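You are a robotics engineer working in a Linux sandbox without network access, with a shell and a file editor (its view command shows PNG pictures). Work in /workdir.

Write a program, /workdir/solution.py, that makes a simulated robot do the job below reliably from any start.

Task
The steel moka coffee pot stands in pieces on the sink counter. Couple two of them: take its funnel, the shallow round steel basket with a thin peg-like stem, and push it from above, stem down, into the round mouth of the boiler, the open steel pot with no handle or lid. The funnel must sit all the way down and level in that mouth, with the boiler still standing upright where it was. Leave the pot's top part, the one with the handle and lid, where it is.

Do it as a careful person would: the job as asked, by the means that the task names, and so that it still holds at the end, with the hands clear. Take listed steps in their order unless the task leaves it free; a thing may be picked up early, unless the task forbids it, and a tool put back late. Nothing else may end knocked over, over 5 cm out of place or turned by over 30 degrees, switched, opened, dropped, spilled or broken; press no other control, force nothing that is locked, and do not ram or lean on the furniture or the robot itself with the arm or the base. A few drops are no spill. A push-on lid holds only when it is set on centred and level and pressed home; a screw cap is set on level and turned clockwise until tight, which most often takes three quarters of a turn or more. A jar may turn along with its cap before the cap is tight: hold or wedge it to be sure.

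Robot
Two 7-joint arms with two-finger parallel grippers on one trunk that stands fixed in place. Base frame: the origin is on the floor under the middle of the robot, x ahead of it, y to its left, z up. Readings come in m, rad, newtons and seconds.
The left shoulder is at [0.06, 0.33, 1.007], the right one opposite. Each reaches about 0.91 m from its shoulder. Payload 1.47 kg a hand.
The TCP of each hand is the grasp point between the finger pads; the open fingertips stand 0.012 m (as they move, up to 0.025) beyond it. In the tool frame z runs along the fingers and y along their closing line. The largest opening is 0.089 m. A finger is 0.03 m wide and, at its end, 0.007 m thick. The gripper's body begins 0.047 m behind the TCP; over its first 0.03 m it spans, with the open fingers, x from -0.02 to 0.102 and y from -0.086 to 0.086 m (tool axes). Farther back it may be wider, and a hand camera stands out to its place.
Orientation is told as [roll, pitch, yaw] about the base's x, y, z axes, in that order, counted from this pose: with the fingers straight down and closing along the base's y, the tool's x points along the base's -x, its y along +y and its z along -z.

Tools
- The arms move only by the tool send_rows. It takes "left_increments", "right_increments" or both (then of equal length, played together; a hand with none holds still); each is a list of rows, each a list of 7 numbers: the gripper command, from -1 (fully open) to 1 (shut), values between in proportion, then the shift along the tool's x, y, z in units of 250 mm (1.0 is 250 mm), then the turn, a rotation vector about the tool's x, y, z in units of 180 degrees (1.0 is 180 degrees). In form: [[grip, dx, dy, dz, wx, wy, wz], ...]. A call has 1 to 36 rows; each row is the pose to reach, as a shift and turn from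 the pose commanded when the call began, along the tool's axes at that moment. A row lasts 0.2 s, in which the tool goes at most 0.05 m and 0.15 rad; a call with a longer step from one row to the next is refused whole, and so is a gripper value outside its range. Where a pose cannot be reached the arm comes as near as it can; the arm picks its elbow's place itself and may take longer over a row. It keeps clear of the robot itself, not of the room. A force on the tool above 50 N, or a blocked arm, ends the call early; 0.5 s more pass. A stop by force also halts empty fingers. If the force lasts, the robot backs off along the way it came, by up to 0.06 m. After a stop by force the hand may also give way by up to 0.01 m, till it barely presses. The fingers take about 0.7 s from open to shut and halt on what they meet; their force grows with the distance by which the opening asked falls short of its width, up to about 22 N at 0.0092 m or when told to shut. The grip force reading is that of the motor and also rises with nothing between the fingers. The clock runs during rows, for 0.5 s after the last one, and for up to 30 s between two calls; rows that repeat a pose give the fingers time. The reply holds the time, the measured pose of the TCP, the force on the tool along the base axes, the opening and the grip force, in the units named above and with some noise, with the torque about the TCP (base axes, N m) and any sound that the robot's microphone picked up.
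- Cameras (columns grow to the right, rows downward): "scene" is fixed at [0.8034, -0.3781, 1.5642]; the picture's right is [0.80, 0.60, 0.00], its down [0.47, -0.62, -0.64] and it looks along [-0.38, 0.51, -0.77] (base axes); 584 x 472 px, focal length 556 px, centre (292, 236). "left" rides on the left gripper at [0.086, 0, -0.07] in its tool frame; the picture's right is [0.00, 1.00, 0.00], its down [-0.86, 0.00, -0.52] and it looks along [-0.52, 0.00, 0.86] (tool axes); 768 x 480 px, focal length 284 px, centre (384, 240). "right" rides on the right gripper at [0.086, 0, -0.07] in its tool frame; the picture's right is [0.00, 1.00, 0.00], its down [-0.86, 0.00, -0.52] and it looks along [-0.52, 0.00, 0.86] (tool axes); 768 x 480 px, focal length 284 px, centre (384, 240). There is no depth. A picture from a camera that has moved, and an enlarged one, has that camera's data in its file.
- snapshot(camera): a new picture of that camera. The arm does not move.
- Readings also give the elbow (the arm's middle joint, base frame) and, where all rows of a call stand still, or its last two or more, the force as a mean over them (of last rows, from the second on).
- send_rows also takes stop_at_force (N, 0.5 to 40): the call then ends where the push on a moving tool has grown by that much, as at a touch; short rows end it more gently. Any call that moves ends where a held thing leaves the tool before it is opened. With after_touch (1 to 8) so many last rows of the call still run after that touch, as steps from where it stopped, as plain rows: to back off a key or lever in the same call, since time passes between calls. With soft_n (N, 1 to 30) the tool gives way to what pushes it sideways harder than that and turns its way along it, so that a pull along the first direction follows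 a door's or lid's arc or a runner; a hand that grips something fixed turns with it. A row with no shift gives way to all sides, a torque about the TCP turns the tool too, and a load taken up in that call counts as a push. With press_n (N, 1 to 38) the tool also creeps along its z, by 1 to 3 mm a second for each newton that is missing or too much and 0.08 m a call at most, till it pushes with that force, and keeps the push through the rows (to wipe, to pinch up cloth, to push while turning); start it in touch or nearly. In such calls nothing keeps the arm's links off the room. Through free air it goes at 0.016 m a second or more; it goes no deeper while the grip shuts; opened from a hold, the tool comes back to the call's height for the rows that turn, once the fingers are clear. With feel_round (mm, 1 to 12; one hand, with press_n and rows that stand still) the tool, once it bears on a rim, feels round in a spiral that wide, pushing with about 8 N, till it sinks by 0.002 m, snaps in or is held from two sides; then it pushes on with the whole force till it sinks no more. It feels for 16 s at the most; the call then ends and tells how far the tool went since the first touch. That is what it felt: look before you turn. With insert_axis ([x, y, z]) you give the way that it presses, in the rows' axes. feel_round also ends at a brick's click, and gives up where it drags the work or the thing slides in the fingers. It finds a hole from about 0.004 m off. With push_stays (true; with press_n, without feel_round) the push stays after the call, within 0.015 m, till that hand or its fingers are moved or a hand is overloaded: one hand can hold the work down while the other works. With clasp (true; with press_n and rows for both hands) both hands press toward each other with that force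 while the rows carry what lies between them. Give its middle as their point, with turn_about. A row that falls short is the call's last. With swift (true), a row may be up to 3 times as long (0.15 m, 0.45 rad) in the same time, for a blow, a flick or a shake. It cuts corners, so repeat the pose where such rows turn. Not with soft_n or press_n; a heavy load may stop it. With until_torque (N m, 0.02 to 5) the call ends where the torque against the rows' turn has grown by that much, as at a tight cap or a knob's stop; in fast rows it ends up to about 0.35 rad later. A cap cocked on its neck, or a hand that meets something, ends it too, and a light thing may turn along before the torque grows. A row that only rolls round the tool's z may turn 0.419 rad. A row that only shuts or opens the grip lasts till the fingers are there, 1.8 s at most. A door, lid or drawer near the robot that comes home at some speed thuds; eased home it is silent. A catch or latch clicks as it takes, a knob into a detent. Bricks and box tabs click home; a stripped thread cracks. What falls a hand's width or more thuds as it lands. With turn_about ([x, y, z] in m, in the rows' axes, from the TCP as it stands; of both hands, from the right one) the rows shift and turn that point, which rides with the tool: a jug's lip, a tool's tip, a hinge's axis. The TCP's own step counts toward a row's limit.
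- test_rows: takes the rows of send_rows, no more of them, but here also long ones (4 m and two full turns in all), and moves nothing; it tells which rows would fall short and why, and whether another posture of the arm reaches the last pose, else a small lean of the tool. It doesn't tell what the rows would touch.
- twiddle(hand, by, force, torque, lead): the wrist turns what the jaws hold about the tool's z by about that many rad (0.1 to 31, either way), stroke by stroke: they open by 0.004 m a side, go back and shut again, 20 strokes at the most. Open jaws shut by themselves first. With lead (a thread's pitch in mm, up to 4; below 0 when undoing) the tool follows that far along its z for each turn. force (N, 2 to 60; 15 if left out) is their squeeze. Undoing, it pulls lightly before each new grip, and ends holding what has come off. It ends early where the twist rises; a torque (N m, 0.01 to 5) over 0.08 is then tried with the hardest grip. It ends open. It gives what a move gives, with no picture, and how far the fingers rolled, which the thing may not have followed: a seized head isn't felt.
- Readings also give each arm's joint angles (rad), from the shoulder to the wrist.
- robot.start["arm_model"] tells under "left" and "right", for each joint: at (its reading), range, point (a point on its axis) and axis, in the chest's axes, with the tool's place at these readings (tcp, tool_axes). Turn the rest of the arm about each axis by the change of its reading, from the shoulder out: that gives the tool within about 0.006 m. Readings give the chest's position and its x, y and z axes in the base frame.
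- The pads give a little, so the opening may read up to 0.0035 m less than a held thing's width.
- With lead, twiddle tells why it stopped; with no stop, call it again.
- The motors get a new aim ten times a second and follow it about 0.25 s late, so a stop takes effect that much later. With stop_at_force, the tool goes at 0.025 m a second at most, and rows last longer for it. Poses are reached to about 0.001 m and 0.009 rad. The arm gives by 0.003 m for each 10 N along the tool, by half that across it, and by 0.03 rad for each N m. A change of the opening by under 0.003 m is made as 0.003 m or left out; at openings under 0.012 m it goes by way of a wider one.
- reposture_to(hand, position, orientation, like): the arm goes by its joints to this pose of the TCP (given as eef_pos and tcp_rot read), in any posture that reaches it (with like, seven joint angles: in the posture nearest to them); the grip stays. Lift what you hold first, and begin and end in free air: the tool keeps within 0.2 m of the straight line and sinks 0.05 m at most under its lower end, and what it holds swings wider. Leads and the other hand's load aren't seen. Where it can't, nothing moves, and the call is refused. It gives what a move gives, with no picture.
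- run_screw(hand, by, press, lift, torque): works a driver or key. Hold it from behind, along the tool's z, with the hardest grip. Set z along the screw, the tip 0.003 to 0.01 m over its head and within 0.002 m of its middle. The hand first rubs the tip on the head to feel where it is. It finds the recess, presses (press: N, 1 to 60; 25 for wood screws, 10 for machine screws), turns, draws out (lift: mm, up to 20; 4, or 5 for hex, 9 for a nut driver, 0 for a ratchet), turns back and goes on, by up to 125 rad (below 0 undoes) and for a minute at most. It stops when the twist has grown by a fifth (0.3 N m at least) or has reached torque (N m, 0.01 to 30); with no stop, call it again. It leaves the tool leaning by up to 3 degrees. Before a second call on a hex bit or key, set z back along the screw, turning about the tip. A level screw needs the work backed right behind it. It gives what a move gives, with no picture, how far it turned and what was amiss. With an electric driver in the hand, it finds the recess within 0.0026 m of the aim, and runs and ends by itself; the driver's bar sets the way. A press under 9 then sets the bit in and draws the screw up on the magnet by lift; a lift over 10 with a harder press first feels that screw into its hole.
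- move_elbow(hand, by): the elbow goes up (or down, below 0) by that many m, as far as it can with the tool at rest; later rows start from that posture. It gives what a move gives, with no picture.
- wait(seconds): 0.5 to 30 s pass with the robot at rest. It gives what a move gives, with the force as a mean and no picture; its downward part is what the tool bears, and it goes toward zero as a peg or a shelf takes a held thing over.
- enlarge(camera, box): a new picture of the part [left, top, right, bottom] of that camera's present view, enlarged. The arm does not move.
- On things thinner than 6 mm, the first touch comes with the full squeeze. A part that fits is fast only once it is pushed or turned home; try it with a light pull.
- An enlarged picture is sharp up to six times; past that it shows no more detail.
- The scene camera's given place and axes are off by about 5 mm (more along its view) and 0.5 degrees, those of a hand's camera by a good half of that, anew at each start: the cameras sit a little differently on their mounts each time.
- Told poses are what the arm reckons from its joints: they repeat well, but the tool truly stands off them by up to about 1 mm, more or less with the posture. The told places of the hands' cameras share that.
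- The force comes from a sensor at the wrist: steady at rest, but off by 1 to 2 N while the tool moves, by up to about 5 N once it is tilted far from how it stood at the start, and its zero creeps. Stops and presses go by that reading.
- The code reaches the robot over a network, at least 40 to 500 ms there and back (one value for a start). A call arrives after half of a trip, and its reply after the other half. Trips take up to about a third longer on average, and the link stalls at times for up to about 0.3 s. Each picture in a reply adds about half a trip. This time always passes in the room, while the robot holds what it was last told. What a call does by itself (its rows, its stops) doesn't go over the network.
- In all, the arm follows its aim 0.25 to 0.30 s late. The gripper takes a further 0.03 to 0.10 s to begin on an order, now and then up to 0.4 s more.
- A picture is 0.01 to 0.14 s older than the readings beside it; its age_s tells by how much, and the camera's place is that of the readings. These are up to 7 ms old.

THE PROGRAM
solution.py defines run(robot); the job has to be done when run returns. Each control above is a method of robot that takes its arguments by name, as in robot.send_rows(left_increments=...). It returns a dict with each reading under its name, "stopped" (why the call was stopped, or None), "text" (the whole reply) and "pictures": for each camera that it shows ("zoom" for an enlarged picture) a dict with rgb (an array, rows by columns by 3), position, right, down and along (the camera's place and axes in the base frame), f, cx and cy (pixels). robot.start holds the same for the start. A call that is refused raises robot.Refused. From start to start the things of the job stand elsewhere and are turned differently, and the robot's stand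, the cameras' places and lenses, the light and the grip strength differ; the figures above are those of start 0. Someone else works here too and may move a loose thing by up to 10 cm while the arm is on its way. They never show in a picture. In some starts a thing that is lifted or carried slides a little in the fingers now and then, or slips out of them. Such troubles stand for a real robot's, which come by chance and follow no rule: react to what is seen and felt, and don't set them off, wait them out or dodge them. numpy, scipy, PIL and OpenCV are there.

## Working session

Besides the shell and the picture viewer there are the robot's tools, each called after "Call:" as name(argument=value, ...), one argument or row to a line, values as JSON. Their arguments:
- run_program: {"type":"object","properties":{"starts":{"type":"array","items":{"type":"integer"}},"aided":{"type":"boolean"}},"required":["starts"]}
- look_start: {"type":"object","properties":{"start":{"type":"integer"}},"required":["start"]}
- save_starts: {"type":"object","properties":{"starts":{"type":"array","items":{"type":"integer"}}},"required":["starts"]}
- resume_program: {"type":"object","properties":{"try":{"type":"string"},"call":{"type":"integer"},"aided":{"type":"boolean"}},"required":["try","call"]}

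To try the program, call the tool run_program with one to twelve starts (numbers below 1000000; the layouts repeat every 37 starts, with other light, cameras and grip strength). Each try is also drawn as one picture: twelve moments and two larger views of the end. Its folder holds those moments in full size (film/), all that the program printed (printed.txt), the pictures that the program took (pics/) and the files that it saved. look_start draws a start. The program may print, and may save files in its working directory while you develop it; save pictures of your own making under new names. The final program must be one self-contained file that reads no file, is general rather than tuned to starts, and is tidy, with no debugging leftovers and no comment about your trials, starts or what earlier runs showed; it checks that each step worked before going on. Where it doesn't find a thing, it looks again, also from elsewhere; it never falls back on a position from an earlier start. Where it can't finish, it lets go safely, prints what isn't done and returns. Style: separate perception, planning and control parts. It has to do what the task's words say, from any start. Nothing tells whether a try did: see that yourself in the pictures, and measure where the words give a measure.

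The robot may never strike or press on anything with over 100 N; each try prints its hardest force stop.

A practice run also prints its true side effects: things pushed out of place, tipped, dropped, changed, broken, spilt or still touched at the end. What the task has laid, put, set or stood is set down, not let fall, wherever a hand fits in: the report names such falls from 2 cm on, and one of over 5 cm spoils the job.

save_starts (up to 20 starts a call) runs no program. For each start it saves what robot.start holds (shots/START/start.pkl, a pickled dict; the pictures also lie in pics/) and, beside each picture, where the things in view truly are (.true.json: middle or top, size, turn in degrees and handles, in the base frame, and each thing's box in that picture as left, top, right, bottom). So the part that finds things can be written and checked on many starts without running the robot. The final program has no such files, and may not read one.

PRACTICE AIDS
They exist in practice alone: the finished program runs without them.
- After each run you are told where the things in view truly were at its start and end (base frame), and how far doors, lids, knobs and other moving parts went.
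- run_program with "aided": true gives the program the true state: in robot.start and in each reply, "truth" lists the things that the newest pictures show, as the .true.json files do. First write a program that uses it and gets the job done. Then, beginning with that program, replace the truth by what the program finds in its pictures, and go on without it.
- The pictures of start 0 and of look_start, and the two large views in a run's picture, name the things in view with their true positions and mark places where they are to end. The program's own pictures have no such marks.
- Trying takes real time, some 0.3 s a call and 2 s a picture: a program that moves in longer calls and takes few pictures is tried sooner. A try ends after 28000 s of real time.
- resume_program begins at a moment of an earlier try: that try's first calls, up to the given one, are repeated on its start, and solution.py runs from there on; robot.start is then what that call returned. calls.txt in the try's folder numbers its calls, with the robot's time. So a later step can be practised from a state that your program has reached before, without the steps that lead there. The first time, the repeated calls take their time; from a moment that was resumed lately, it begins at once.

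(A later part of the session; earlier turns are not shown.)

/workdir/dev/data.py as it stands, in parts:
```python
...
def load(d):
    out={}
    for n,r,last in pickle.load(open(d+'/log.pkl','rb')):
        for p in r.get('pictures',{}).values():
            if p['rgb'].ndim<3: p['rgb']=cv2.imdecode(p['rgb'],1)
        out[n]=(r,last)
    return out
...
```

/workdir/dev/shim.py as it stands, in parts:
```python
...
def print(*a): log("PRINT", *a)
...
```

View /workdir/out/a.jpg

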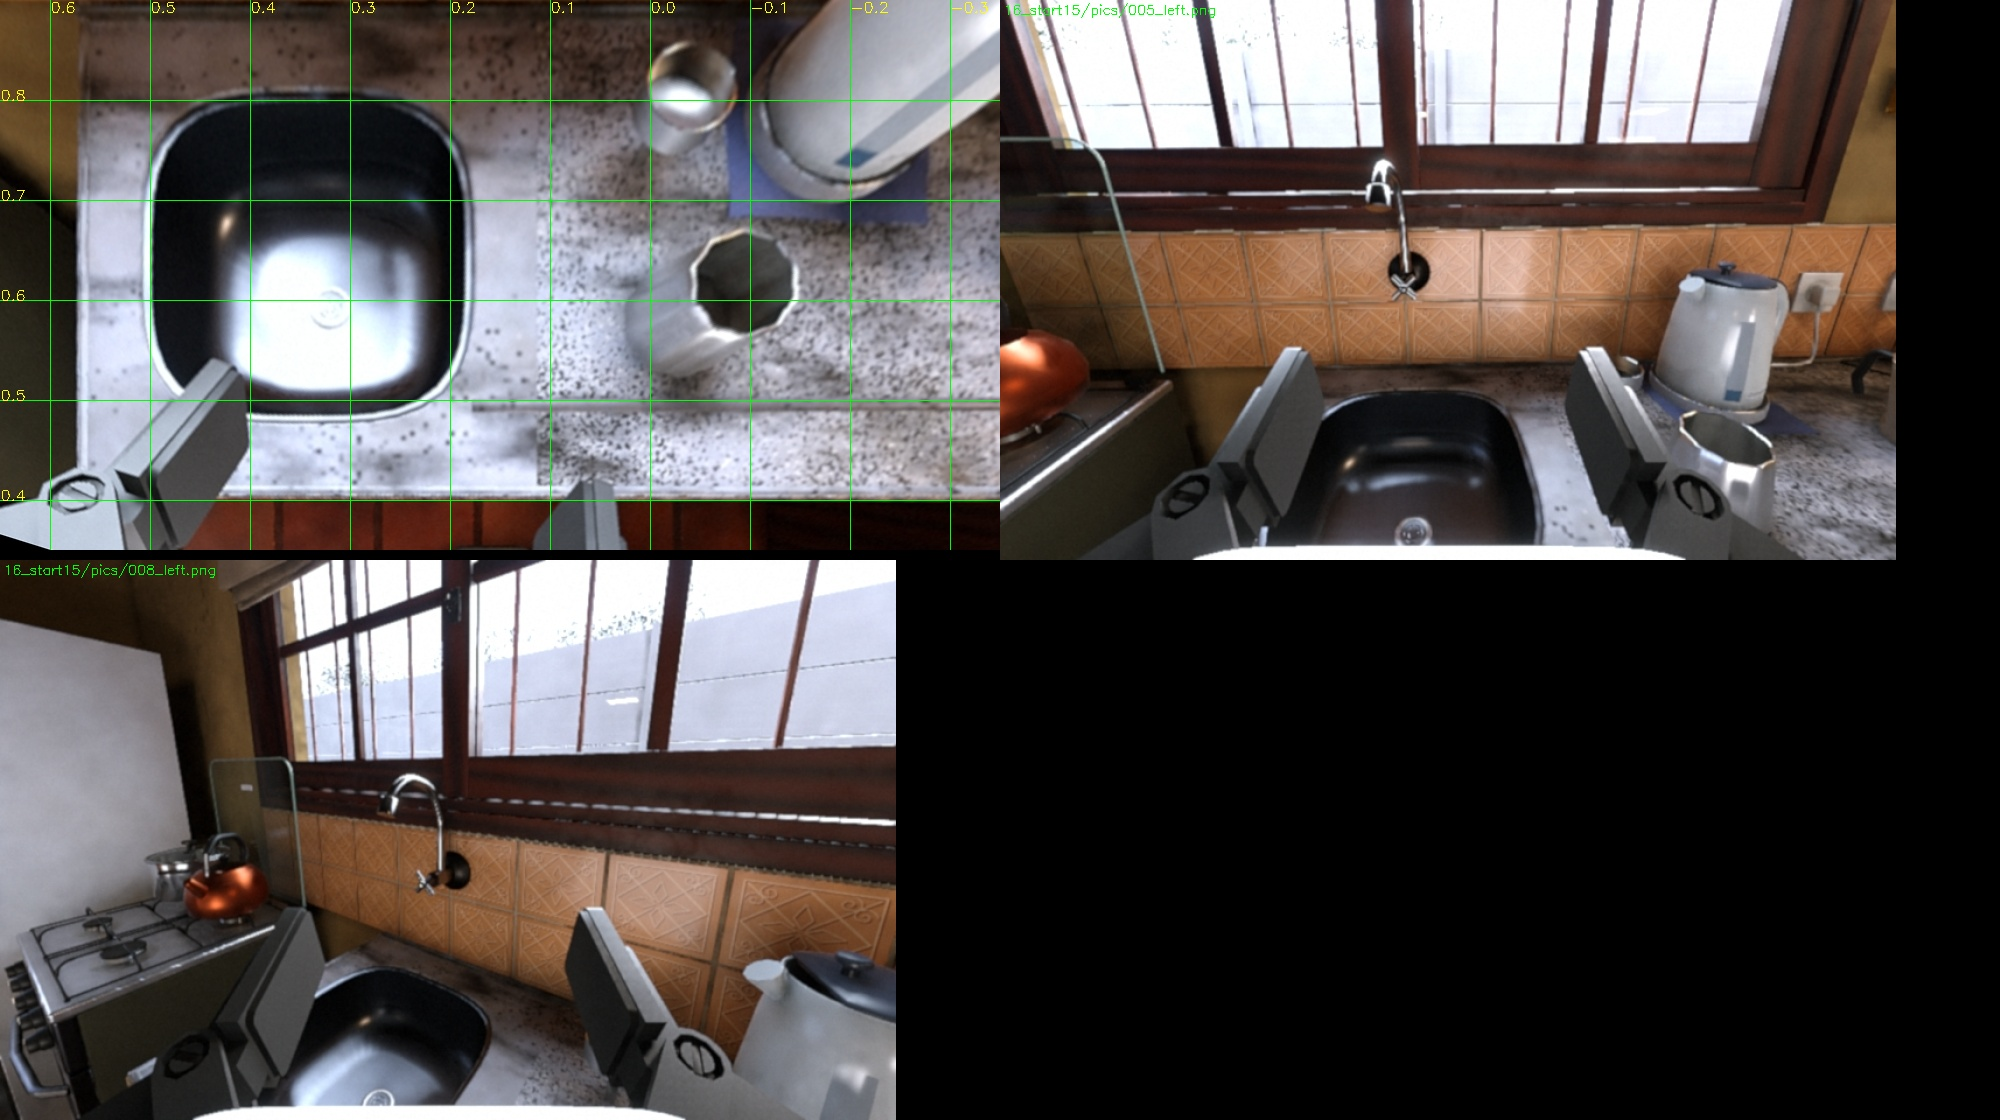

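```bash
cd /workdir && cat src/a_geometry.py src/b_perception.py src/c_fit.py
```

```text
"""Couples the funnel of a moka pot into its boiler.

The file has five parts: geometry, perception, planning, control and the job that ties them together.
Lengths are in metres and angles in radians.
"""
from dataclasses import dataclass

import cv2
import numpy as np
from scipy import ndimage
from scipy.spatial.transform import Rotation


# ----------------------------------------------------------------------------------------------------
# Geometry
# ----------------------------------------------------------------------------------------------------

UP = np.array([0.0, 0.0, 1.0])
HANDS = ("left", "right")
SIDE = {"left": 1, "right": -1}
COUNTER_HEIGHT = 0.85

# Both parts have their origin in the middle of the rim, with z pointing out of the mouth.
FUNNEL_RADIUS = 0.036
FUNNEL_BORE = 0.0345
BASKET_HEIGHT = 0.025
BASKET_DEPTH = 0.0247
STEM_RADIUS = 0.0063
FUNNEL_HEIGHT = 0.086
BOILER_HEIGHT = 0.09
BOILER_DEPTH = 0.086


class Failure(Exception):
    """The job cannot go on."""


def unit(vectors):
    return vectors / np.linalg.norm(vectors, axis=-1, keepdims=True)


def turn(axis, angle):
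    return Rotation.from_euler(axis, angle).as_matrix()


def angle_between(a, b):
    return np.arccos(np.clip(unit(a) @ unit(b), -1, 1))


def swing(a, b):
    """The shortest rotation that takes the direction a to b."""
    normal = np.cross(a, b) + 1e-12
    return Rotation.from_rotvec(unit(normal) * angle_between(a, b)).as_matrix()


def flat_distance(a, b):
    return np.linalg.norm((a - b)[:2])


@dataclass
class Pose:
    at: np.ndarray
    axes: np.ndarray

    @property
    def z(self):
        return self.axes[:, 2]

    def __matmul__(self, other):
        return Pose(self.place(other.at), self.axes @ other.axes)

    def place(self, points):
        return self.at + points @ self.axes.T

    def inverse(self):
        return Pose(-self.axes.T @ self.at, self.axes.T)

    def shifted(self, shift):
        return Pose(self.at + shift, self.axes)

    def at_height(self, height):
        return self.shifted((height - self.at[2]) * UP)

    def spun(self, angle):
        return Pose(self.at, self.axes @ turn("z", angle))


def tool_pose(readings, hand):
    axes = Rotation.from_euler("xyz", readings[hand + "_tcp_rot"]).as_matrix() @ np.diag([-1.0, 1.0, -1.0])
    return Pose(np.array(readings[hand + "_eef_pos"], float), axes)


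# ----------------------------------------------------------------------------------------------------
# Perception: wire models of the parts, matched against the edges in the pictures
# ----------------------------------------------------------------------------------------------------
# A wire is an array of rows [point, tangent]: places on an edge, and the way the edge runs there.

def segment(start, end, count):
    start, end = np.array(start, float), np.array(end, float)
    points = start + np.outer((np.arange(count) + 0.5) / count, end - start)
    return np.stack([points, np.tile(unit(end - start), (count, 1))], axis=1)


def ring(radii, height):
    """A level polygon of twenty corners, which take the given radii in turn."""
    angles = np.linspace(0, 2 * np.pi, 21)
    radii = np.resize(radii, 21)
    corners = np.column_stack([radii * np.cos(angles), radii * np.sin(angles), np.full(21, height)])
    return np.concatenate([segment(a, b, 3) for a, b in zip(corners, corners[1:])])


def flanks(top, bottom, eye, count):
    """The two outlines, seen from the eye, of a cone between two (radius, height) pairs."""
    slope = (bottom[0] - top[0]) / (top[1] - bottom[1])
    cosine = (top[0] - slope * (eye[2] - top[1])) / (np.hypot(eye[0], eye[1]) + 1e-9)
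    if abs(cosine) >= 1:
        return np.zeros((0, 2, 3))
    angles = np.arctan2(eye[1], eye[0]) + np.arccos(cosine) * np.array([-1, 1])
    return np.concatenate([segment(*([r * np.cos(a), r * np.sin(a), z] for r, z in (top, bottom)), count)
                           for a in angles])


def sight_radius(wire, eye, height):
    """How far from the axis the lines of sight to the wire cross the given height."""
    points = wire[:, 0]
    share = (height - points[:, 2:]) / (eye[2] - points[:, 2:] + 1e-9)
    return np.linalg.norm((points + share * (eye - points))[:, :2], axis=1)


def faces_eye(wire, eye):
    points = wire[:, 0, :2]
    return np.sum(points * (eye[:2] - points), axis=1) > 0


class Funnel:
    name = "funnel"
    period = np.pi / 10
    outer, inner = ring(FUNNEL_RADIUS, 0), ring(FUNNEL_BORE, 0)
    floor, bottom = ring(FUNNEL_BORE, -BASKET_DEPTH), ring(FUNNEL_RADIUS, -BASKET_HEIGHT)

    def edges(self, eye):
        above, below = eye[2] > 0, eye[2] < -BASKET_HEIGHT
        stem = flanks((STEM_RADIUS, -BASKET_HEIGHT), (STEM_RADIUS, -FUNNEL_HEIGHT), eye, 14)
        wires = [self.outer[above | faces_eye(self.outer, eye)],
                 self.bottom[below | faces_eye(self.bottom, eye)],
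                 flanks((FUNNEL_RADIUS, 0), (FUNNEL_RADIUS, -BASKET_HEIGHT), eye, 6),
                 stem[below | (sight_radius(stem, eye, -BASKET_HEIGHT) > FUNNEL_RADIUS)]]
        if above:
            wires += [self.inner, self.floor[sight_radius(self.floor, eye, 0) < FUNNEL_BORE]]
        return np.concatenate(wires)


class Boiler:
    name = "boiler"
    period = np.pi / 5
    outer, inner = ring([0.0445, 0.0419], 0), ring([0.0415, 0.039], 0)

    def edges(self, eye):
        wires = [self.outer, self.inner]
        if np.hypot(eye[0], eye[1]) > 0.15:
            wires.append(flanks((0.0425, 0), (0.0555, -BOILER_HEIGHT), eye, 10))
        return np.concatenate(wires)


class OpenFingers:
    """The fingers in the tool's frame, as the hand's own camera sees them."""

    def edges(self, eye):
        wires = []
        for side in (-1, 1):
            pad, groove, back = side * np.array([0.0444, 0.0467, 0.0516])
            wires += [segment([0.0111, pad, 0.0102], [-0.0114, pad, 0.0102], 14),
                      segment([-0.0144, pad, 0.0072], [-0.0144, pad, -0.0237], 22),
                      segment([0.0156, back, 0.0072], [0.0156, back, -0.025], 22),
                      segment([0.0156, groove, 0.0072], [0.0156, groove, -0.025], 14),
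                      segment([0.0156, groove + side * 0.001, -0.028], [0.0156, back - side * 0.0005, -0.028], 8)]
        return np.concatenate(wires)


FUNNEL, BOILER = Funnel(), Boiler()


class View:
    """One picture with the geometry of its camera."""

    def __init__(self, picture, mount_error):
        u, _, vt = np.linalg.svd(np.array([picture["right"], picture["down"], picture["along"]], float))
        self.axes = u @ vt
        self.eye = np.array(picture["position"], float) + mount_error @ self.axes
        self.focal = picture["f"]
        self.matrix = np.array([[self.focal, 0, picture["cx"] - 0.5],
                                [0, self.focal, picture["cy"] - 0.5], [0, 0, 1]]) @ self.axes
        self.size = np.array(picture["rgb"].shape[1::-1])
        self.fields = {0: self.edge_field(picture["rgb"])}

    @staticmethod
    def edge_field(rgb):
        """The gradient with its angle doubled: light and dark edges count alike, and speckle cancels."""
        smooth = cv2.GaussianBlur(16 * np.sqrt(rgb.astype(np.float32)), (0, 0), 0.7)
        gx, gy = cv2.Sobel(smooth, -1, 1, 0, scale=1 / 8), cv2.Sobel(smooth, -1, 0, 1, scale=1 / 8)
        xx, yy, xy = (gx * gx).mean(axis=2), (gy * gy).mean(axis=2), (gx * gy).mean(axis=2)
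        contrast = (xx + yy + cv2.GaussianBlur(xx + yy, (0, 0), 2.5)) / 2 + 4
        return np.dstack([(xx - yy) / contrast, 2 * xy / contrast])

    def field(self, blur):
        if blur not in self.fields:
            self.fields[blur] = cv2.GaussianBlur(self.fields[0], (0, 0), blur)
        return self.fields[blur]

    def project(self, points):
        rays = (points - self.eye) @ self.matrix.T
        return rays[..., :2] / np.maximum(rays[..., 2:], 1e-3)

    def pixels_per_metre(self, point):
        return self.focal / max((point - self.eye) @ self.axes[2], 1e-3)

    def blur(self, point, length):
        """A length at this point in pixels, rounded to halves."""
        return round(2 * length * self.pixels_per_metre(point)) / 2

    def shows(self, point, margin=0):
        pixel = self.project(point)
        return bool(np.all(pixel > margin) and np.all(pixel < self.size - margin))

    def match(self, model, pose, shifts, turns=None, blur=0):
        """How well the picture's edges run along the model's, for each shift (and small turn) of the pose."""
        points, tangents = (model.edges(pose.inverse().place(self.eye)) @ pose.axes.T).transpose(1, 0, 2)
        run = unit(self.project(pose.at + points + 1e-4 * tangents) - self.project(pose.at + points) + 1e-9)
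        wanted = np.column_stack([run[:, 1] ** 2 - run[:, 0] ** 2, -2 * run[:, 0] * run[:, 1]])
        if turns is not None:
            points = points @ Rotation.from_rotvec(turns).as_matrix().transpose(0, 2, 1)
        offsets = (points @ self.matrix.T).astype(np.float32)
        origins = ((pose.at + shifts - self.eye) @ self.matrix.T).astype(np.float32)
        u, v, depth = (origins[:, None, i] + offsets[..., i] for i in range(3))
        depth = np.maximum(depth, 1e-3)
        found = cv2.remap(self.field(blur), u / depth, v / depth, cv2.INTER_LINEAR)
        return found.reshape(len(shifts), -1) @ wanted.ravel().astype(np.float32) / len(wanted)


def grid(*ranges):
    return np.stack(np.meshgrid(*ranges, indexing="ij"), axis=-1).reshape(-1, len(ranges))


def maximise(score, spread, rounds=8, samples=200):
    """Cross-entropy search round zero for the best argument of a vectorised function."""
    random = np.random.default_rng(0)
    mean, covariance = np.zeros(len(spread)), np.diag(np.square(spread))
    for _ in range(rounds):
        trials = random.multivariate_normal(mean, covariance, samples)
        trials[0] = mean
        best = trials[np.argsort(-score(trials))[:samples // 10]]
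        mean, covariance = best.mean(axis=0), 0.7 * np.cov(best.T) + 0.3 * covariance
    return mean


def mount_error(picture, tool):
    """How far a hand's camera sits from its told place, in its own axes, judged by the open fingers."""
    view, fingers = View(picture, np.zeros(3)), OpenFingers()
    shifts = grid(*[np.linspace(-0.009, 0.009, 19)] * 3)
    seen = tool.shifted(shifts[view.match(fingers, tool, shifts, blur=1.5).argmax()])
    seen = seen.shifted(maximise(lambda trials: view.match(fingers, seen, trials), [0.0007] * 3))
    return view.axes @ (tool.at - seen.at)


@dataclass
class Sighting:
    pose: Pose
    score: float


def best_of(sightings, count):
    return sorted(sightings, key=lambda sighting: -sighting.score)[:count]


def sweep(view, model, guess, reach):
    """The best place for the guess within `reach` of it, sideways."""
    steps = np.arange(-reach, reach + 1e-6, 0.001)
    shifts = grid(steps, steps, [0.0])
    scores = view.match(model, guess, shifts, blur=view.blur(guess.at, 0.0006))
    return Sighting(guess.shifted(shifts[scores.argmax()]), scores.max())


def polish(view, model, pose, grain, rises, tilts):
    """Improves a pose that is off by about `grain`; its height and tilt change only where allowed."""
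    blur = view.blur(pose.at, grain / 2)
    shift = grain * np.array([1, 1, 1.5 * rises])
    rotation = grain * 30 * np.array([[tilts], [tilts], [1]]) * pose.axes.T

    def score(trials):
        return view.match(model, pose, trials[:, :3] * shift, trials[:, 3:] @ rotation, blur)

    change = maximise(score, np.ones(6))
    better = Pose(pose.at + change[:3] * shift, Rotation.from_rotvec(change[3:] @ rotation).as_matrix() @ pose.axes)
    return Sighting(better, float(score(change[None])[0]))


def fit(view, model, guesses, reach, rise=0.0, tilts=False):
    """The part's pose near one of the guesses: within `reach` sideways and about `rise` in height."""
    heights = np.linspace(-rise, rise, 2 * round(rise / 0.004) + 1)
    starts = []
    for guess in guesses:
        sight = unit(view.eye - guess.at)
        starts += [sweep(view, model, guess.spun(spin).shifted(sight * height / sight[2]), reach)
                   for height in heights for spin in np.arange(4) / 4 * model.period]
    for grain, count in ((0.0012, 8), (0.0007, 4), (0.0004, 2)):
        starts = [polish(view, model, start.pose, grain, rise > 0, tilts) for start in best_of(starts, count)]
    return best_of(starts, 1)[0]
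```

```bash
cd /workdir && cat src/d_eyes.py src/e_planning.py src/f_control.py
```

```text
SEARCH_X, SEARCH_Y = np.arange(0.2, 1.1, 0.003), np.arange(-0.6, 0.7, 0.003)
SURE_SCORE, FAIR_SCORE = 0.5, 0.4


def score_map(view, model, rest, tile=32):
    """The match of a resting pose at each place of the search grid."""
    scores = np.zeros((len(SEARCH_X), len(SEARCH_Y)), np.float32)
    for i in range(0, len(SEARCH_X), tile):
        for j in range(0, len(SEARCH_Y), tile):
            places = grid(SEARCH_X[i:i + tile], SEARCH_Y[j:j + tile], [0.0])
            middle = places.mean(axis=0)
            if view.shows(rest.at + middle, margin=-40):
                patch = scores[i:i + tile, j:j + tile]
                patch[:] = view.match(model, rest.shifted(middle), places - middle, blur=1).reshape(patch.shape)
    return scores


def likely_poses(views, model, rests, count):
    """The resting poses that the views support best together, each at a place of its own."""
    totals = np.array([sum(ndimage.maximum_filter(score_map(view, model, rest), 9 if camera == "scene" else 5)
                           for camera, view in views.items()) for rest in rests])
    poses = []
    for _ in range(count):
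        peak = np.argwhere(totals == totals.max())
        which, (i, j) = peak[0, 0], np.round(np.median(peak[:, 1:], axis=0)).astype(int)
        poses.append(rests[which].shifted(np.array([SEARCH_X[i], SEARCH_Y[j], 0])))
        totals[:, max(i - 8, 0):i + 9, max(j - 8, 0):j + 9] = 0
    return poses


class Eyes:
    """Takes the pictures and finds the parts in them."""

    def __init__(self, robot):
        self.robot = robot
        self.errors = {hand: mount_error(robot.start["pictures"][hand], tool_pose(robot.start, hand))
                       for hand in HANDS}
        self.errors["scene"] = np.zeros(3)

    def look(self, camera):
        return View(self.robot.snapshot(camera=camera)["pictures"][camera], self.errors[camera])

    def close_up(self, camera, view, point):
        """The view itself if the point is near, else an enlargement round it; None if it is out of the picture."""
        if not view.shows(point, margin=5):
            return None
        scale = view.pixels_per_metre(point)
        if scale > 1500:
            return view
        half = 0.08 * scale * np.array([[-1], [1]])
        box = np.clip(view.project(point) + half, 0, view.size).astype(int).ravel().tolist()
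        return View(self.robot.enlarge(camera=camera, box=box)["pictures"]["zoom"], self.errors[camera])

    def track(self, camera, model, guesses, reach, rise=0.0, tilts=False, view=None):
        """Fits a part near the guesses in a new picture, or in the given one."""
        view = self.close_up(camera, view or self.look(camera), guesses[0].at)
        return fit(view, model, guesses, reach, rise, tilts) if view else Sighting(guesses[0], 0.0)

    def search(self, views, model, rests):
        """Where on the counter the part is, or None."""
        for guess in likely_poses(views, model, rests, count=4):
            sightings = {camera: self.track(camera, model, [guess], 0.02, 0.004, view=view)
                         for camera, view in views.items()}
            sure = {camera: seen for camera, seen in sightings.items() if seen.score > SURE_SCORE}
            if sure:
                return best_of([seen for camera, seen in sure.items() if camera in HANDS] or sure.values(), 1)[0].pose
        return None


class Watch:
    """Tells from cameras that stand still whether the boiler stays in its place while the hand hides it."""

    def __init__(self, eyes, cameras, boiler):
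        self.eyes = eyes
        sightings = {camera: eyes.track(camera, BOILER, [boiler], 0.02, 0.008) for camera in cameras}
        self.first = {camera: seen for camera, seen in sightings.items() if seen.score > FAIR_SCORE}

    def sees_no_change(self):
        for camera, first in self.first.items():
            seen = self.eyes.track(camera, BOILER, [first.pose], 0.012)
            if seen.score > 0.3 * first.score and flat_distance(seen.pose.at, first.pose.at) < 0.002:
                return True
        return not self.first


# ----------------------------------------------------------------------------------------------------
# Planning: hand poses from part poses
# ----------------------------------------------------------------------------------------------------

SHOULDERS = {hand: np.array([0.06, 0.33 * SIDE[hand], 1.007]) for hand in HANDS}
GRIP_DEPTH = -0.006
CARRY_HEIGHT = 0.12
LOOK_HEIGHT = 0.075
BEST_LEAN = np.radians(35)

# Places of the left hand as (x, y, z, heading, lean); the right hand takes their mirror image.
LOOKOUTS = [(0.42, 0.25, 1.18, -0.3, 0.87), (0.5, 0.38, 1.2, -0.5, 0.7), (0.36, 0.17, 1.22, 0.3, 0.7)]


def tool_axes(heading, lean):
    """The fingers point down, leaning towards the heading, with the camera on the upper side."""
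    return turn("z", heading) @ turn("y", -lean) @ np.diag([1.0, -1.0, -1.0])


def bearing(origin, point):
    return np.arctan2(point[1] - origin[1], point[0] - origin[0])


def lookout(hand, place):
    x, y, z, heading, lean = place
    return Pose(np.array([x, SIDE[hand] * y, z]), tool_axes(SIDE[hand] * heading, lean))


def unwinding(hand, tool, wrist_angle):
    """A pose half way to the first lookout, on the side to which the wrist has room to roll."""
    heading = np.sign(wrist_angle) * SIDE[hand] * np.pi / 2
    return Pose((tool.at + lookout(hand, LOOKOUTS[0]).at) / 2, tool_axes(heading, 0))


def watch_post(hand, boiler):
    """Where the free hand is out of the way and has the boiler in view."""
    at = np.array([0.36, SIDE[hand] * 0.5, 1.2])
    return Pose(at, tool_axes(np.clip(bearing(at, boiler.at), -0.8, 0.8), 0.95))


def spare_reach(hand, tool):
    """How much farther the arm could stretch at this pose."""
    wrist = tool.at - 0.247 * tool.z - SHOULDERS[hand]
    along = wrist @ tool.z
    return 0.649 - np.hypot(along, np.linalg.norm(wrist - along * tool.z) - 0.076)


def above(hand, point, height, lean):
    """The tool over a point, leaning away from its shoulder."""
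    return Pose(point + height * UP, tool_axes(bearing(SHOULDERS[hand], point), lean))


def steepest_above(hand, point, height):
    """The tool over a point, leaning no more than its reach asks for."""
    for lean in np.arange(BEST_LEAN, 1.3, 0.05):
        tool = above(hand, point, height, lean)
        if spare_reach(hand, tool) > 0.02:
            break
    return tool


def choose_hand(funnel, boiler):
    """The hand and the lean with which both parts are in reach."""
    for lean in np.arange(BEST_LEAN, 1.25, 0.05):
        spare = {hand: min(spare_reach(hand, above(hand, part.at, CARRY_HEIGHT, lean)) for part in (funnel, boiler))
                 for hand in HANDS}
        hand = max(spare, key=spare.get)
        if spare[hand] > 0.02:
            return hand, lean
    raise Failure("neither hand reaches both the funnel and the boiler")


def holding(hand, held, rim):
    """The tool's pose that holds the funnel upright with the middle of its rim at the given point."""
    level = swing(held.z, UP)
    facing = level @ np.array([0.0, 1.0, 0.0])
    axes = turn("z", bearing(SHOULDERS[hand], rim) - np.pi / 2 - np.arctan2(facing[1], facing[0])) @ level
    return Pose(rim - axes @ held.at, axes)


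def fingertip_drop(tool, length):
    """How far the lowest corner of the fingers, `length` beyond the grasp point, lies below that point."""
    return length * -tool.z[2] + 0.015 * abs(tool.axes[2, 0])


def slid_poses(held):
    """Where the funnel may be in the fingers after a slide along its axis or a swing between the pads."""
    return [Pose(turn("y", angle) @ (held.at - slide * held.z), turn("y", angle) @ held.axes)
            for slide in (0, 0.01, 0.02) for angle in (0, -0.15, 0.15)]


# ----------------------------------------------------------------------------------------------------
# Control: rows for the arms
# ----------------------------------------------------------------------------------------------------

OPEN, SHUT = -1.0, 1.0
MOST_ROWS = 36


class Setback(Exception):
    """A step did not work; the job may go on after a new look."""


def steps_between(start, end, step):
    rotation = Rotation.from_matrix(start.axes.T @ end.axes).as_rotvec()
    count = max(1, int(np.ceil(max(np.linalg.norm(end.at - start.at) / step, np.linalg.norm(rotation) / 0.13))))
    return [Pose(start.at + share * (end.at - start.at), start.axes @ Rotation.from_rotvec(share * rotation).as_matrix())
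            for share in np.arange(1, count + 1) / count]


class Arms:
    """Moves the hands and keeps their newest readings."""

    def __init__(self, robot):
        self.robot = robot
        self.readings = dict(robot.start)
        self.grips = dict.fromkeys(HANDS, OPEN)

    def pose(self, hand):
        return tool_pose(self.readings, hand)

    def width(self, hand):
        return self.readings[hand + "_gripper_width"]

    def rows(self, hand, poses):
        back = self.pose(hand).inverse()
        steps = [back @ pose for pose in poses]
        return [[self.grips[hand], *(step.at / 0.25).tolist(),
                 *(Rotation.from_matrix(step.axes).as_rotvec() / np.pi).tolist()] for step in steps]

    def send(self, paths, step=0.04, **options):
        """Leads each hand through its list of poses. Returns why the move was stopped, or None."""
        tracks = {hand: [pose for start, end in zip([self.pose(hand)] + path, path)
                         for pose in steps_between(start, end, step)] for hand, path in paths.items()}
        length = max(map(len, tracks.values()))
        tracks = {hand: track + track[-1:] * (length - len(track)) for hand, track in tracks.items()}
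        for first in range(0, length, MOST_ROWS):
            rows = {hand + "_increments": self.rows(hand, track[first:first + MOST_ROWS])
                    for hand, track in tracks.items()}
            self.readings.update(self.robot.send_rows(**rows, **options))
            if self.readings["stopped"]:
                break
        return self.readings["stopped"]

    def move_both(self, paths, step=0.04, **options):
        stopped = self.send(paths, step, **options)
        if stopped:
            raise Setback(f"a move was stopped: {stopped}")
        for hand, path in paths.items():
            if np.linalg.norm(self.pose(hand).at - path[-1].at) > 0.008:
                raise Setback(f"the {hand} hand fell short of its aim")

    def move(self, hand, *path, step=0.04, **options):
        self.move_both({hand: list(path)}, step, **options)

    def touch(self, hand, depth, force):
        """Lowers the hand slowly by `depth` at most, until it pushes with `force`. Tells whether it was stopped."""
        return bool(self.send({hand: [self.pose(hand).shifted(-depth * UP)]}, 0.002, stop_at_force=force))

    def grip(self, hand, command):
        self.grips[hand] = command
        self.send({hand: [self.pose(hand)]})
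```

```bash
cd /workdir && cat src/g_job.py; cat dev/shim.py dev/build.sh dev/resume.py dev/s1.py; ls dev runs
```

```text
# ----------------------------------------------------------------------------------------------------
# The job
# ----------------------------------------------------------------------------------------------------

UPRIGHT_FUNNEL = [Pose((COUNTER_HEIGHT + FUNNEL_HEIGHT) * UP, np.eye(3))]
UPRIGHT_BOILER = [Pose((COUNTER_HEIGHT + BOILER_HEIGHT) * UP, turn("z", share * BOILER.period))
                  for share in np.arange(3) / 3]


def other(hand):
    return HANDS[1 - HANDS.index(hand)]


class Job:
    def __init__(self, robot):
        self.arms, self.eyes = Arms(robot), Eyes(robot)
        self.hand = HANDS[0]
        self.boiler = self.watch = self.held = None

    @property
    def tool(self):
        return self.arms.pose(self.hand)

    def do(self):
        self.arms.move_both({hand: [unwinding(hand, self.arms.pose(hand), self.arms.readings[hand + "_joint angles"][6])]
                             for hand in HANDS})
        for _ in range(4):
            try:
                funnel = self.survey()
                if flat_distance(funnel.at, self.boiler.at) > 0.03:
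                    self.hand, lean = choose_hand(funnel, self.boiler)
                    self.arms.move_both({other(self.hand): [watch_post(other(self.hand), self.boiler)],
                                         self.hand: [above(self.hand, self.boiler.at, CARRY_HEIGHT, lean)]})
                    self.measure_boiler()
                    self.pick(funnel, lean)
                    self.insert()
                self.push_home()
                return
            except Setback as setback:
                print(f"Looking again, as {setback}.")
                self.clear_hand()
        raise Failure("it did not work in several attempts")

    def survey(self):
        for place in LOOKOUTS:
            self.arms.move_both({hand: [lookout(hand, place)] for hand in HANDS})
            views = {camera: self.eyes.look(camera) for camera in (*HANDS, "scene")}
            self.boiler = self.eyes.search(views, BOILER, UPRIGHT_BOILER)
            funnel = self.eyes.search(views, FUNNEL, UPRIGHT_FUNNEL)
            if self.boiler and funnel:
                return funnel
        raise Failure("the funnel was not found" if self.boiler else "the boiler was not found")

    def see(self, model, guess, reach=0.02, rise=0.008):
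        seen = self.eyes.track(self.hand, model, [guess], reach, rise)
        if seen.score < FAIR_SCORE:
            raise Setback(f"the {model.name} is no longer where it was")
        return seen.pose

    def measure_boiler(self):
        self.boiler = self.see(BOILER, self.boiler)
        self.watch = Watch(self.eyes, (other(self.hand), "scene"), self.boiler)

    def pick(self, funnel, lean):
        hand = self.hand
        self.arms.move(hand, above(hand, funnel.at, CARRY_HEIGHT, lean))
        for height in (0.04, -GRIP_DEPTH):
            funnel = self.see(FUNNEL, funnel)
            self.arms.move(hand, above(hand, funnel.at, 0.04, lean), above(hand, funnel.at, height, lean), step=0.02)
        self.held = self.tool.inverse() @ funnel
        self.arms.grip(hand, SHUT)
        self.check_hold()
        self.arms.move(hand, self.tool.shifted(CARRY_HEIGHT * UP), step=0.025)

    def check_hold(self):
        """Measures how the funnel sits in the fingers, and returns its pose in the room."""
        if not 0.06 < self.arms.width(self.hand) < 0.076:
            self.held = None
            raise Setback("the funnel is not between the fingers")
        seen = self.eyes.track(self.hand, FUNNEL, [self.tool @ pose for pose in slid_poses(self.held)], 0.006, 0.004, True)
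        if seen.score < FAIR_SCORE:
            raise Setback("the funnel is not seen in the fingers")
        self.held = self.tool.inverse() @ seen.pose
        return seen.pose

    def hold_over_boiler(self, height, step):
        self.arms.move(self.hand, holding(self.hand, self.held, self.boiler.at + height * UP), step=step)

    def is_lined_up(self, funnel):
        foot = funnel.at - FUNNEL_HEIGHT * funnel.z
        return flat_distance(funnel.at, self.boiler.at) < 0.0018 and flat_distance(foot, self.boiler.at) < 0.0028

    def insert(self):
        hand = self.hand
        self.check_hold()
        self.hold_over_boiler(CARRY_HEIGHT, 0.035)
        self.check_hold()
        if not self.watch.sees_no_change():
            raise Setback("the boiler has been moved")
        for _ in range(5):
            tool = holding(hand, self.held, self.boiler.at)
            gap = max(self.boiler.at[2] - tool.at[2] + fingertip_drop(tool, 0.018), 0)
            self.hold_over_boiler(gap + 0.008, 0.02)
            if not self.is_lined_up(self.check_hold()):
                continue
            if not self.watch.sees_no_change():
                raise Setback("the boiler has been moved")
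            touched = self.arms.touch(hand, 0.016, force=3)
            self.arms.move(hand, self.tool.shifted(0.001 * UP))
            if touched and self.is_lined_up(self.check_hold()):
                self.held = None
                self.arms.grip(hand, OPEN)
                return
        raise Setback("the funnel does not line up with the boiler")

    def look_into_boiler(self):
        self.arms.move(self.hand, self.tool.at_height(self.boiler.at[2] + 0.05),
                       steepest_above(self.hand, self.boiler.at, LOOK_HEIGHT), step=0.025)
        view = self.eyes.look(self.hand)
        boiler = self.eyes.track(self.hand, BOILER, [self.boiler], 0.015, 0.004, view=view)
        funnel = self.eyes.track(self.hand, FUNNEL, [boiler.pose], 0.006, tilts=True, view=view)
        if min(boiler.score, funnel.score) < FAIR_SCORE:
            raise Setback("the funnel is not seen in the boiler")
        self.boiler = boiler.pose
        return funnel.pose

    def push_home(self):
        hand = self.hand
        funnel = self.look_into_boiler()
        self.arms.grip(hand, SHUT)
        tool = steepest_above(hand, funnel.at, 0.03)
        tip = tool.axes @ np.array([-0.015, 0, 0.0245])
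        self.arms.move(hand, tool.shifted(-tip), tool.shifted(-tip - 0.04 * UP), step=0.012)
        touched = self.arms.touch(hand, 0.025, force=6)
        depth = self.boiler.at[2] - (self.tool.at + tip)[2]
        self.arms.move(hand, self.tool.shifted(0.06 * UP), step=0.02)
        self.arms.grip(hand, OPEN)
        funnel = self.look_into_boiler()
        print("depth", depth, touched, "tilt", np.degrees(angle_between(funnel.z, UP)))

    def clear_hand(self):
        if self.held:
            self.held = None
        self.arms.grip(self.hand, OPEN)
        self.arms.send({self.hand: [self.tool.at_height(max(self.tool.at[2], self.boiler.at[2] + CARRY_HEIGHT))]})

    def withdraw(self):
        self.arms.send({hand: [lookout(hand, LOOKOUTS[0])] for hand in HANDS})


def run(robot):
    job = Job(robot)
    try:
        job.do()
        print("The funnel sits all the way down and level in the boiler.")
    except Failure as failure:
        print(f"Not done: the funnel is not seated in the boiler, as {failure}.")
    job.withdraw()


# ---- dev shim ----
import pickle, builtins, traceback
np.set_printoptions(suppress=True, precision=4, linewidth=200)
_trace = open('trace.txt', 'w')
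def log(*a): builtins.print(*a, file=_trace, flush=True)
def print(*a): log("PRINT", *a)
TRUTH = {}; LOG = []; SAVE = globals().get('SAVE', False)
def _truth(r):
    for x in r.get('truth') or []:
        if 'centre' in x and x['name'] in ('moka funnel', 'moka pot'): TRUTH[x['name'][5]] = x
def _t(k):
    x = TRUTH.get(k)
    return f"{k}{x['centre']} t{x['tilt']}" if x else ''
class Spy:
    def __init__(s, robot): s.r = robot; s.start = robot.start; s.Refused = robot.Refused; s.n = 0; _truth(robot.start)
    def __getattr__(s, name):
        def call(**kw):
            r = getattr(s.r, name)(**kw); _truth(r); s.n += 1
            if name in ('send_rows', 'reposture_to'):
                for h in HANDS:
                    if h + '_increments' in kw or kw.get('hand') == h:
                        log(s.n, f"t={r['clock']:.1f}", h[0], len(kw.get(h + '_increments', [])), np.array(r[h + '_eef_pos']), 'F', r[h + '_force'], 'w', r[h + '_gripper_width'], r[h + '_gripper_force'], _t('f'), _t('p'), (r['stopped'] or '')[:90], 'REACH' if 'out of reach' in r['text'] else '', *[l for l in r['text'].split('\n') if 'sound' in l.lower()][:1])
            elif SAVE and r.get('pictures'):
                LOG.append((s.n, kw.get('camera'), {k: dict(p, rgb=cv2.imencode('.png', p['rgb'])[1]) for k, p in r['pictures'].items()}, dict(TRUTH)))
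            return r
        return call
_track = Eyes.track
def _tr(self, camera, model, guesses, *a, **k):
    s = _track(self, camera, model, guesses, *a, **k); x = TRUTH.get('f' if model is FUNNEL else 'p')
    e = ((s.pose.at - s.pose.z * (.043 if model is FUNNEL else .045) - x['centre']) * 1e3).round(1) if x else ''
    log('   ', self.robot.n, 'see', camera, model.name, round(s.score, 2), s.pose.at, 'tilt', round(np.degrees(angle_between(s.pose.z, UP)), 1), 'err', e)
    return s
Eyes.track = _tr
_run = run
def run(robot):
    try: _run(Spy(robot))
    except Exception: log(traceback.format_exc()); raise
    finally:
        if SAVE: pickle.dump(LOG, open('log.pkl', 'wb'))
#!/bin/bash
# build.sh            -> final program;  build.sh dev [extra.py] -> with logging shim
cd /workdir; cat src/*.py > solution.py
if [ "$1" = dev ]; then [ -n "$2" ] && cat $2 >> solution.py; cat dev/shim.py >> solution.py; fi
python -m py_compile solution.py && wc -l solution.py


def resumed(robot):
    robot.start = dict(robot.start)
    robot.start["pictures"] = {h: robot.snapshot(camera=h)["pictures"][h] for h in HANDS}
    job = Job(robot)
    job.hand = min(HANDS, key=lambda h: job.arms.pose(h).at[2])
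    job.boiler = Pose(np.array(TRUTH["p"]["centre"]) + 0.045 * UP, np.eye(3))
    return job
import sys,glob,re
for d in sorted(glob.glob(f'runs/{sys.argv[1]}_start*'),key=lambda d:int(d.split('start')[1])):
    seq=[];last=None;errs=[];ws=[]
    for l in open(d+'/trace.txt'):
        m=re.search(r'w ([\d.]+) ([\d.]+) f\[(.*?)\] t(\d+)',l)
        if m:
            w=float(m[1]); st='H' if .06<w<.076 else 'S' if w<.01 else 'o'
            if seq or st=='H': seq.append(st+m[4]+('!' if 'left the tool' in l else ''))
            if st=='H': ws.append(w)
    print(d[9:],' '.join(seq[:int(sys.argv[2]) if len(sys.argv)>2 else 14]),'w',ws[:1],ws[-1:])
dev:
build.sh
core.py
data.py
e1.py
e2.py
e3.py
e4.py
e5.py
fing.py
lib0.py
list.py
meas.py
mont.py
p1.py
p2.py
resume.py
s1.py
shim.py
t1.py
t2.py
t3.py
t4.py
t5.py
v1.py
x1.py
x2.py
x3.py

runs:
003_start0
004_start0
005_start0
006_start0
007_start12
007_start27
008_start30
008_start34
008_start4
009_start0
009_start11
009_start14
009_start15
009_start16
009_start2
009_start20
009_start21
009_start22
009_start33
009_start6
009_start8
010_start0
010_start15
010_start4
011_start1
011_start10
011_start12
011_start13
011_start17
011_start18
011_start19
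011_start2
011_start3
011_start5
011_start7
011_start9
012_start19
013_start19
014_start19
015_start0
015_start15
015_start17
015_start19
015_start23
015_start24
015_start25
015_start26
015_start28
015_start29
015_start31
015_start32
016_start15
```

```bash
cd /workdir
ls shots | wc -l; ls shots/0; python - <<'E'
import json,glob
for s in range(37):
    things={}
    for f in glob.glob(f'shots/{s}/**/*.true.json',recursive=True):
        d=json.load(open(f))
        for x in (d if isinstance(d,list) else d.get('things',d.get('truth',[]))): things[x['name']]=x
    if s==0: print(list(things)); print(things.get('moka lid'))
    g=lambda n: things[n].get('centre') or things[n].get('middle') or things[n].get('top')
    try:
        l=g('moka lid'); o=(l[0]-.65,l[1]+.40)
        print(s,'shift',[round(v,2) for v in o],'F',[round(g('moka funnel')[i]-o[i],2) for i in (0,1)],'B',[round(g('moka pot')[i]-o[i],2) for i in (0,1)])
    except Exception as e: print(s,'?',e)
E
```

```text
37
pics
start.pkl
['moka funnel', 'moka pot']
None
0 ? 'moka lid'
1 ? 'moka lid'
2 shift [0.15, 0.0] F [0.58, 0.08] B [0.61, -0.22]
3 shift [0.05, -0.05] F [0.63, 0.04] B [0.56, -0.12]
4 ? 'moka lid'
5 ? 'moka lid'
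6 ? 'moka lid'
7 shift [0.1, 0.0] F [0.64, 0.08] B [0.56, -0.11]
8 ? 'moka lid'
9 shift [0.15, 0.05] F [0.57, 0.1] B [0.57, -0.14]
10 shift [0.1, 0.1] F [0.6, 0.08] B [0.59, -0.26]
11 shift [-0.1, 0.0] F [0.79, 0.07] B [0.58, -0.04]
12 shift [0.1, 0.15] F [0.57, 0.05] B [0.58, -0.25]
13 shift [0.1, 0.1] F [0.67, 0.09] B [0.59, -0.17]
14 shift [-0.15, 0.05] F [0.79, 0.07] B [0.6, -0.19]
15 shift [0.0, 0.0] F [0.74, 0.02] B [0.58, -0.02]
16 shift [0.05, 0.0] F [0.54, 0.05] B [0.56, -0.11]
17 ? 'moka lid'
18 shift [0.1, 0.15] F [0.67, 0.04] B [0.56, -0.26]
19 ? 'moka lid'
20 shift [0.15, -0.05] F [0.52, 0.02] B [0.61, -0.25]
21 shift [0.05, 0.0] F [0.8, 0.1] B [0.57, -0.22]
22 ? 'moka lid'
23 ? 'moka lid'
24 shift [0.15, 0.0] F [0.55, 0.03] B [0.59, -0.15]
25 shift [0.05, 0.0] F [0.68, 0.01] B [0.6, -0.13]
26 ? 'moka lid'
27 ? 'moka lid'
28 shift [0.0, 0.0] F [0.73, 0.11] B [0.6, -0.07]
29 shift [0.05, 0.05] F [0.69, 0.06] B [0.58, -0.11]
30 shift [-0.15, -0.05] F [0.74, 0.07] B [0.58, 0.01]
31 shift [0.05, 0.15] F [0.68, 0.02] B [0.59, -0.19]
32 shift [0.1, 0.05] F [0.75, 0.05] B [0.56, -0.23]
33 ? 'moka lid'
34 ? 'moka lid'
35 shift [0.15, 0.1] F [0.62, 0.11] B [0.56, -0.04]
36 shift [0.05, 0.0] F [0.6, -0.03] B [0.61, -0.17]
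```

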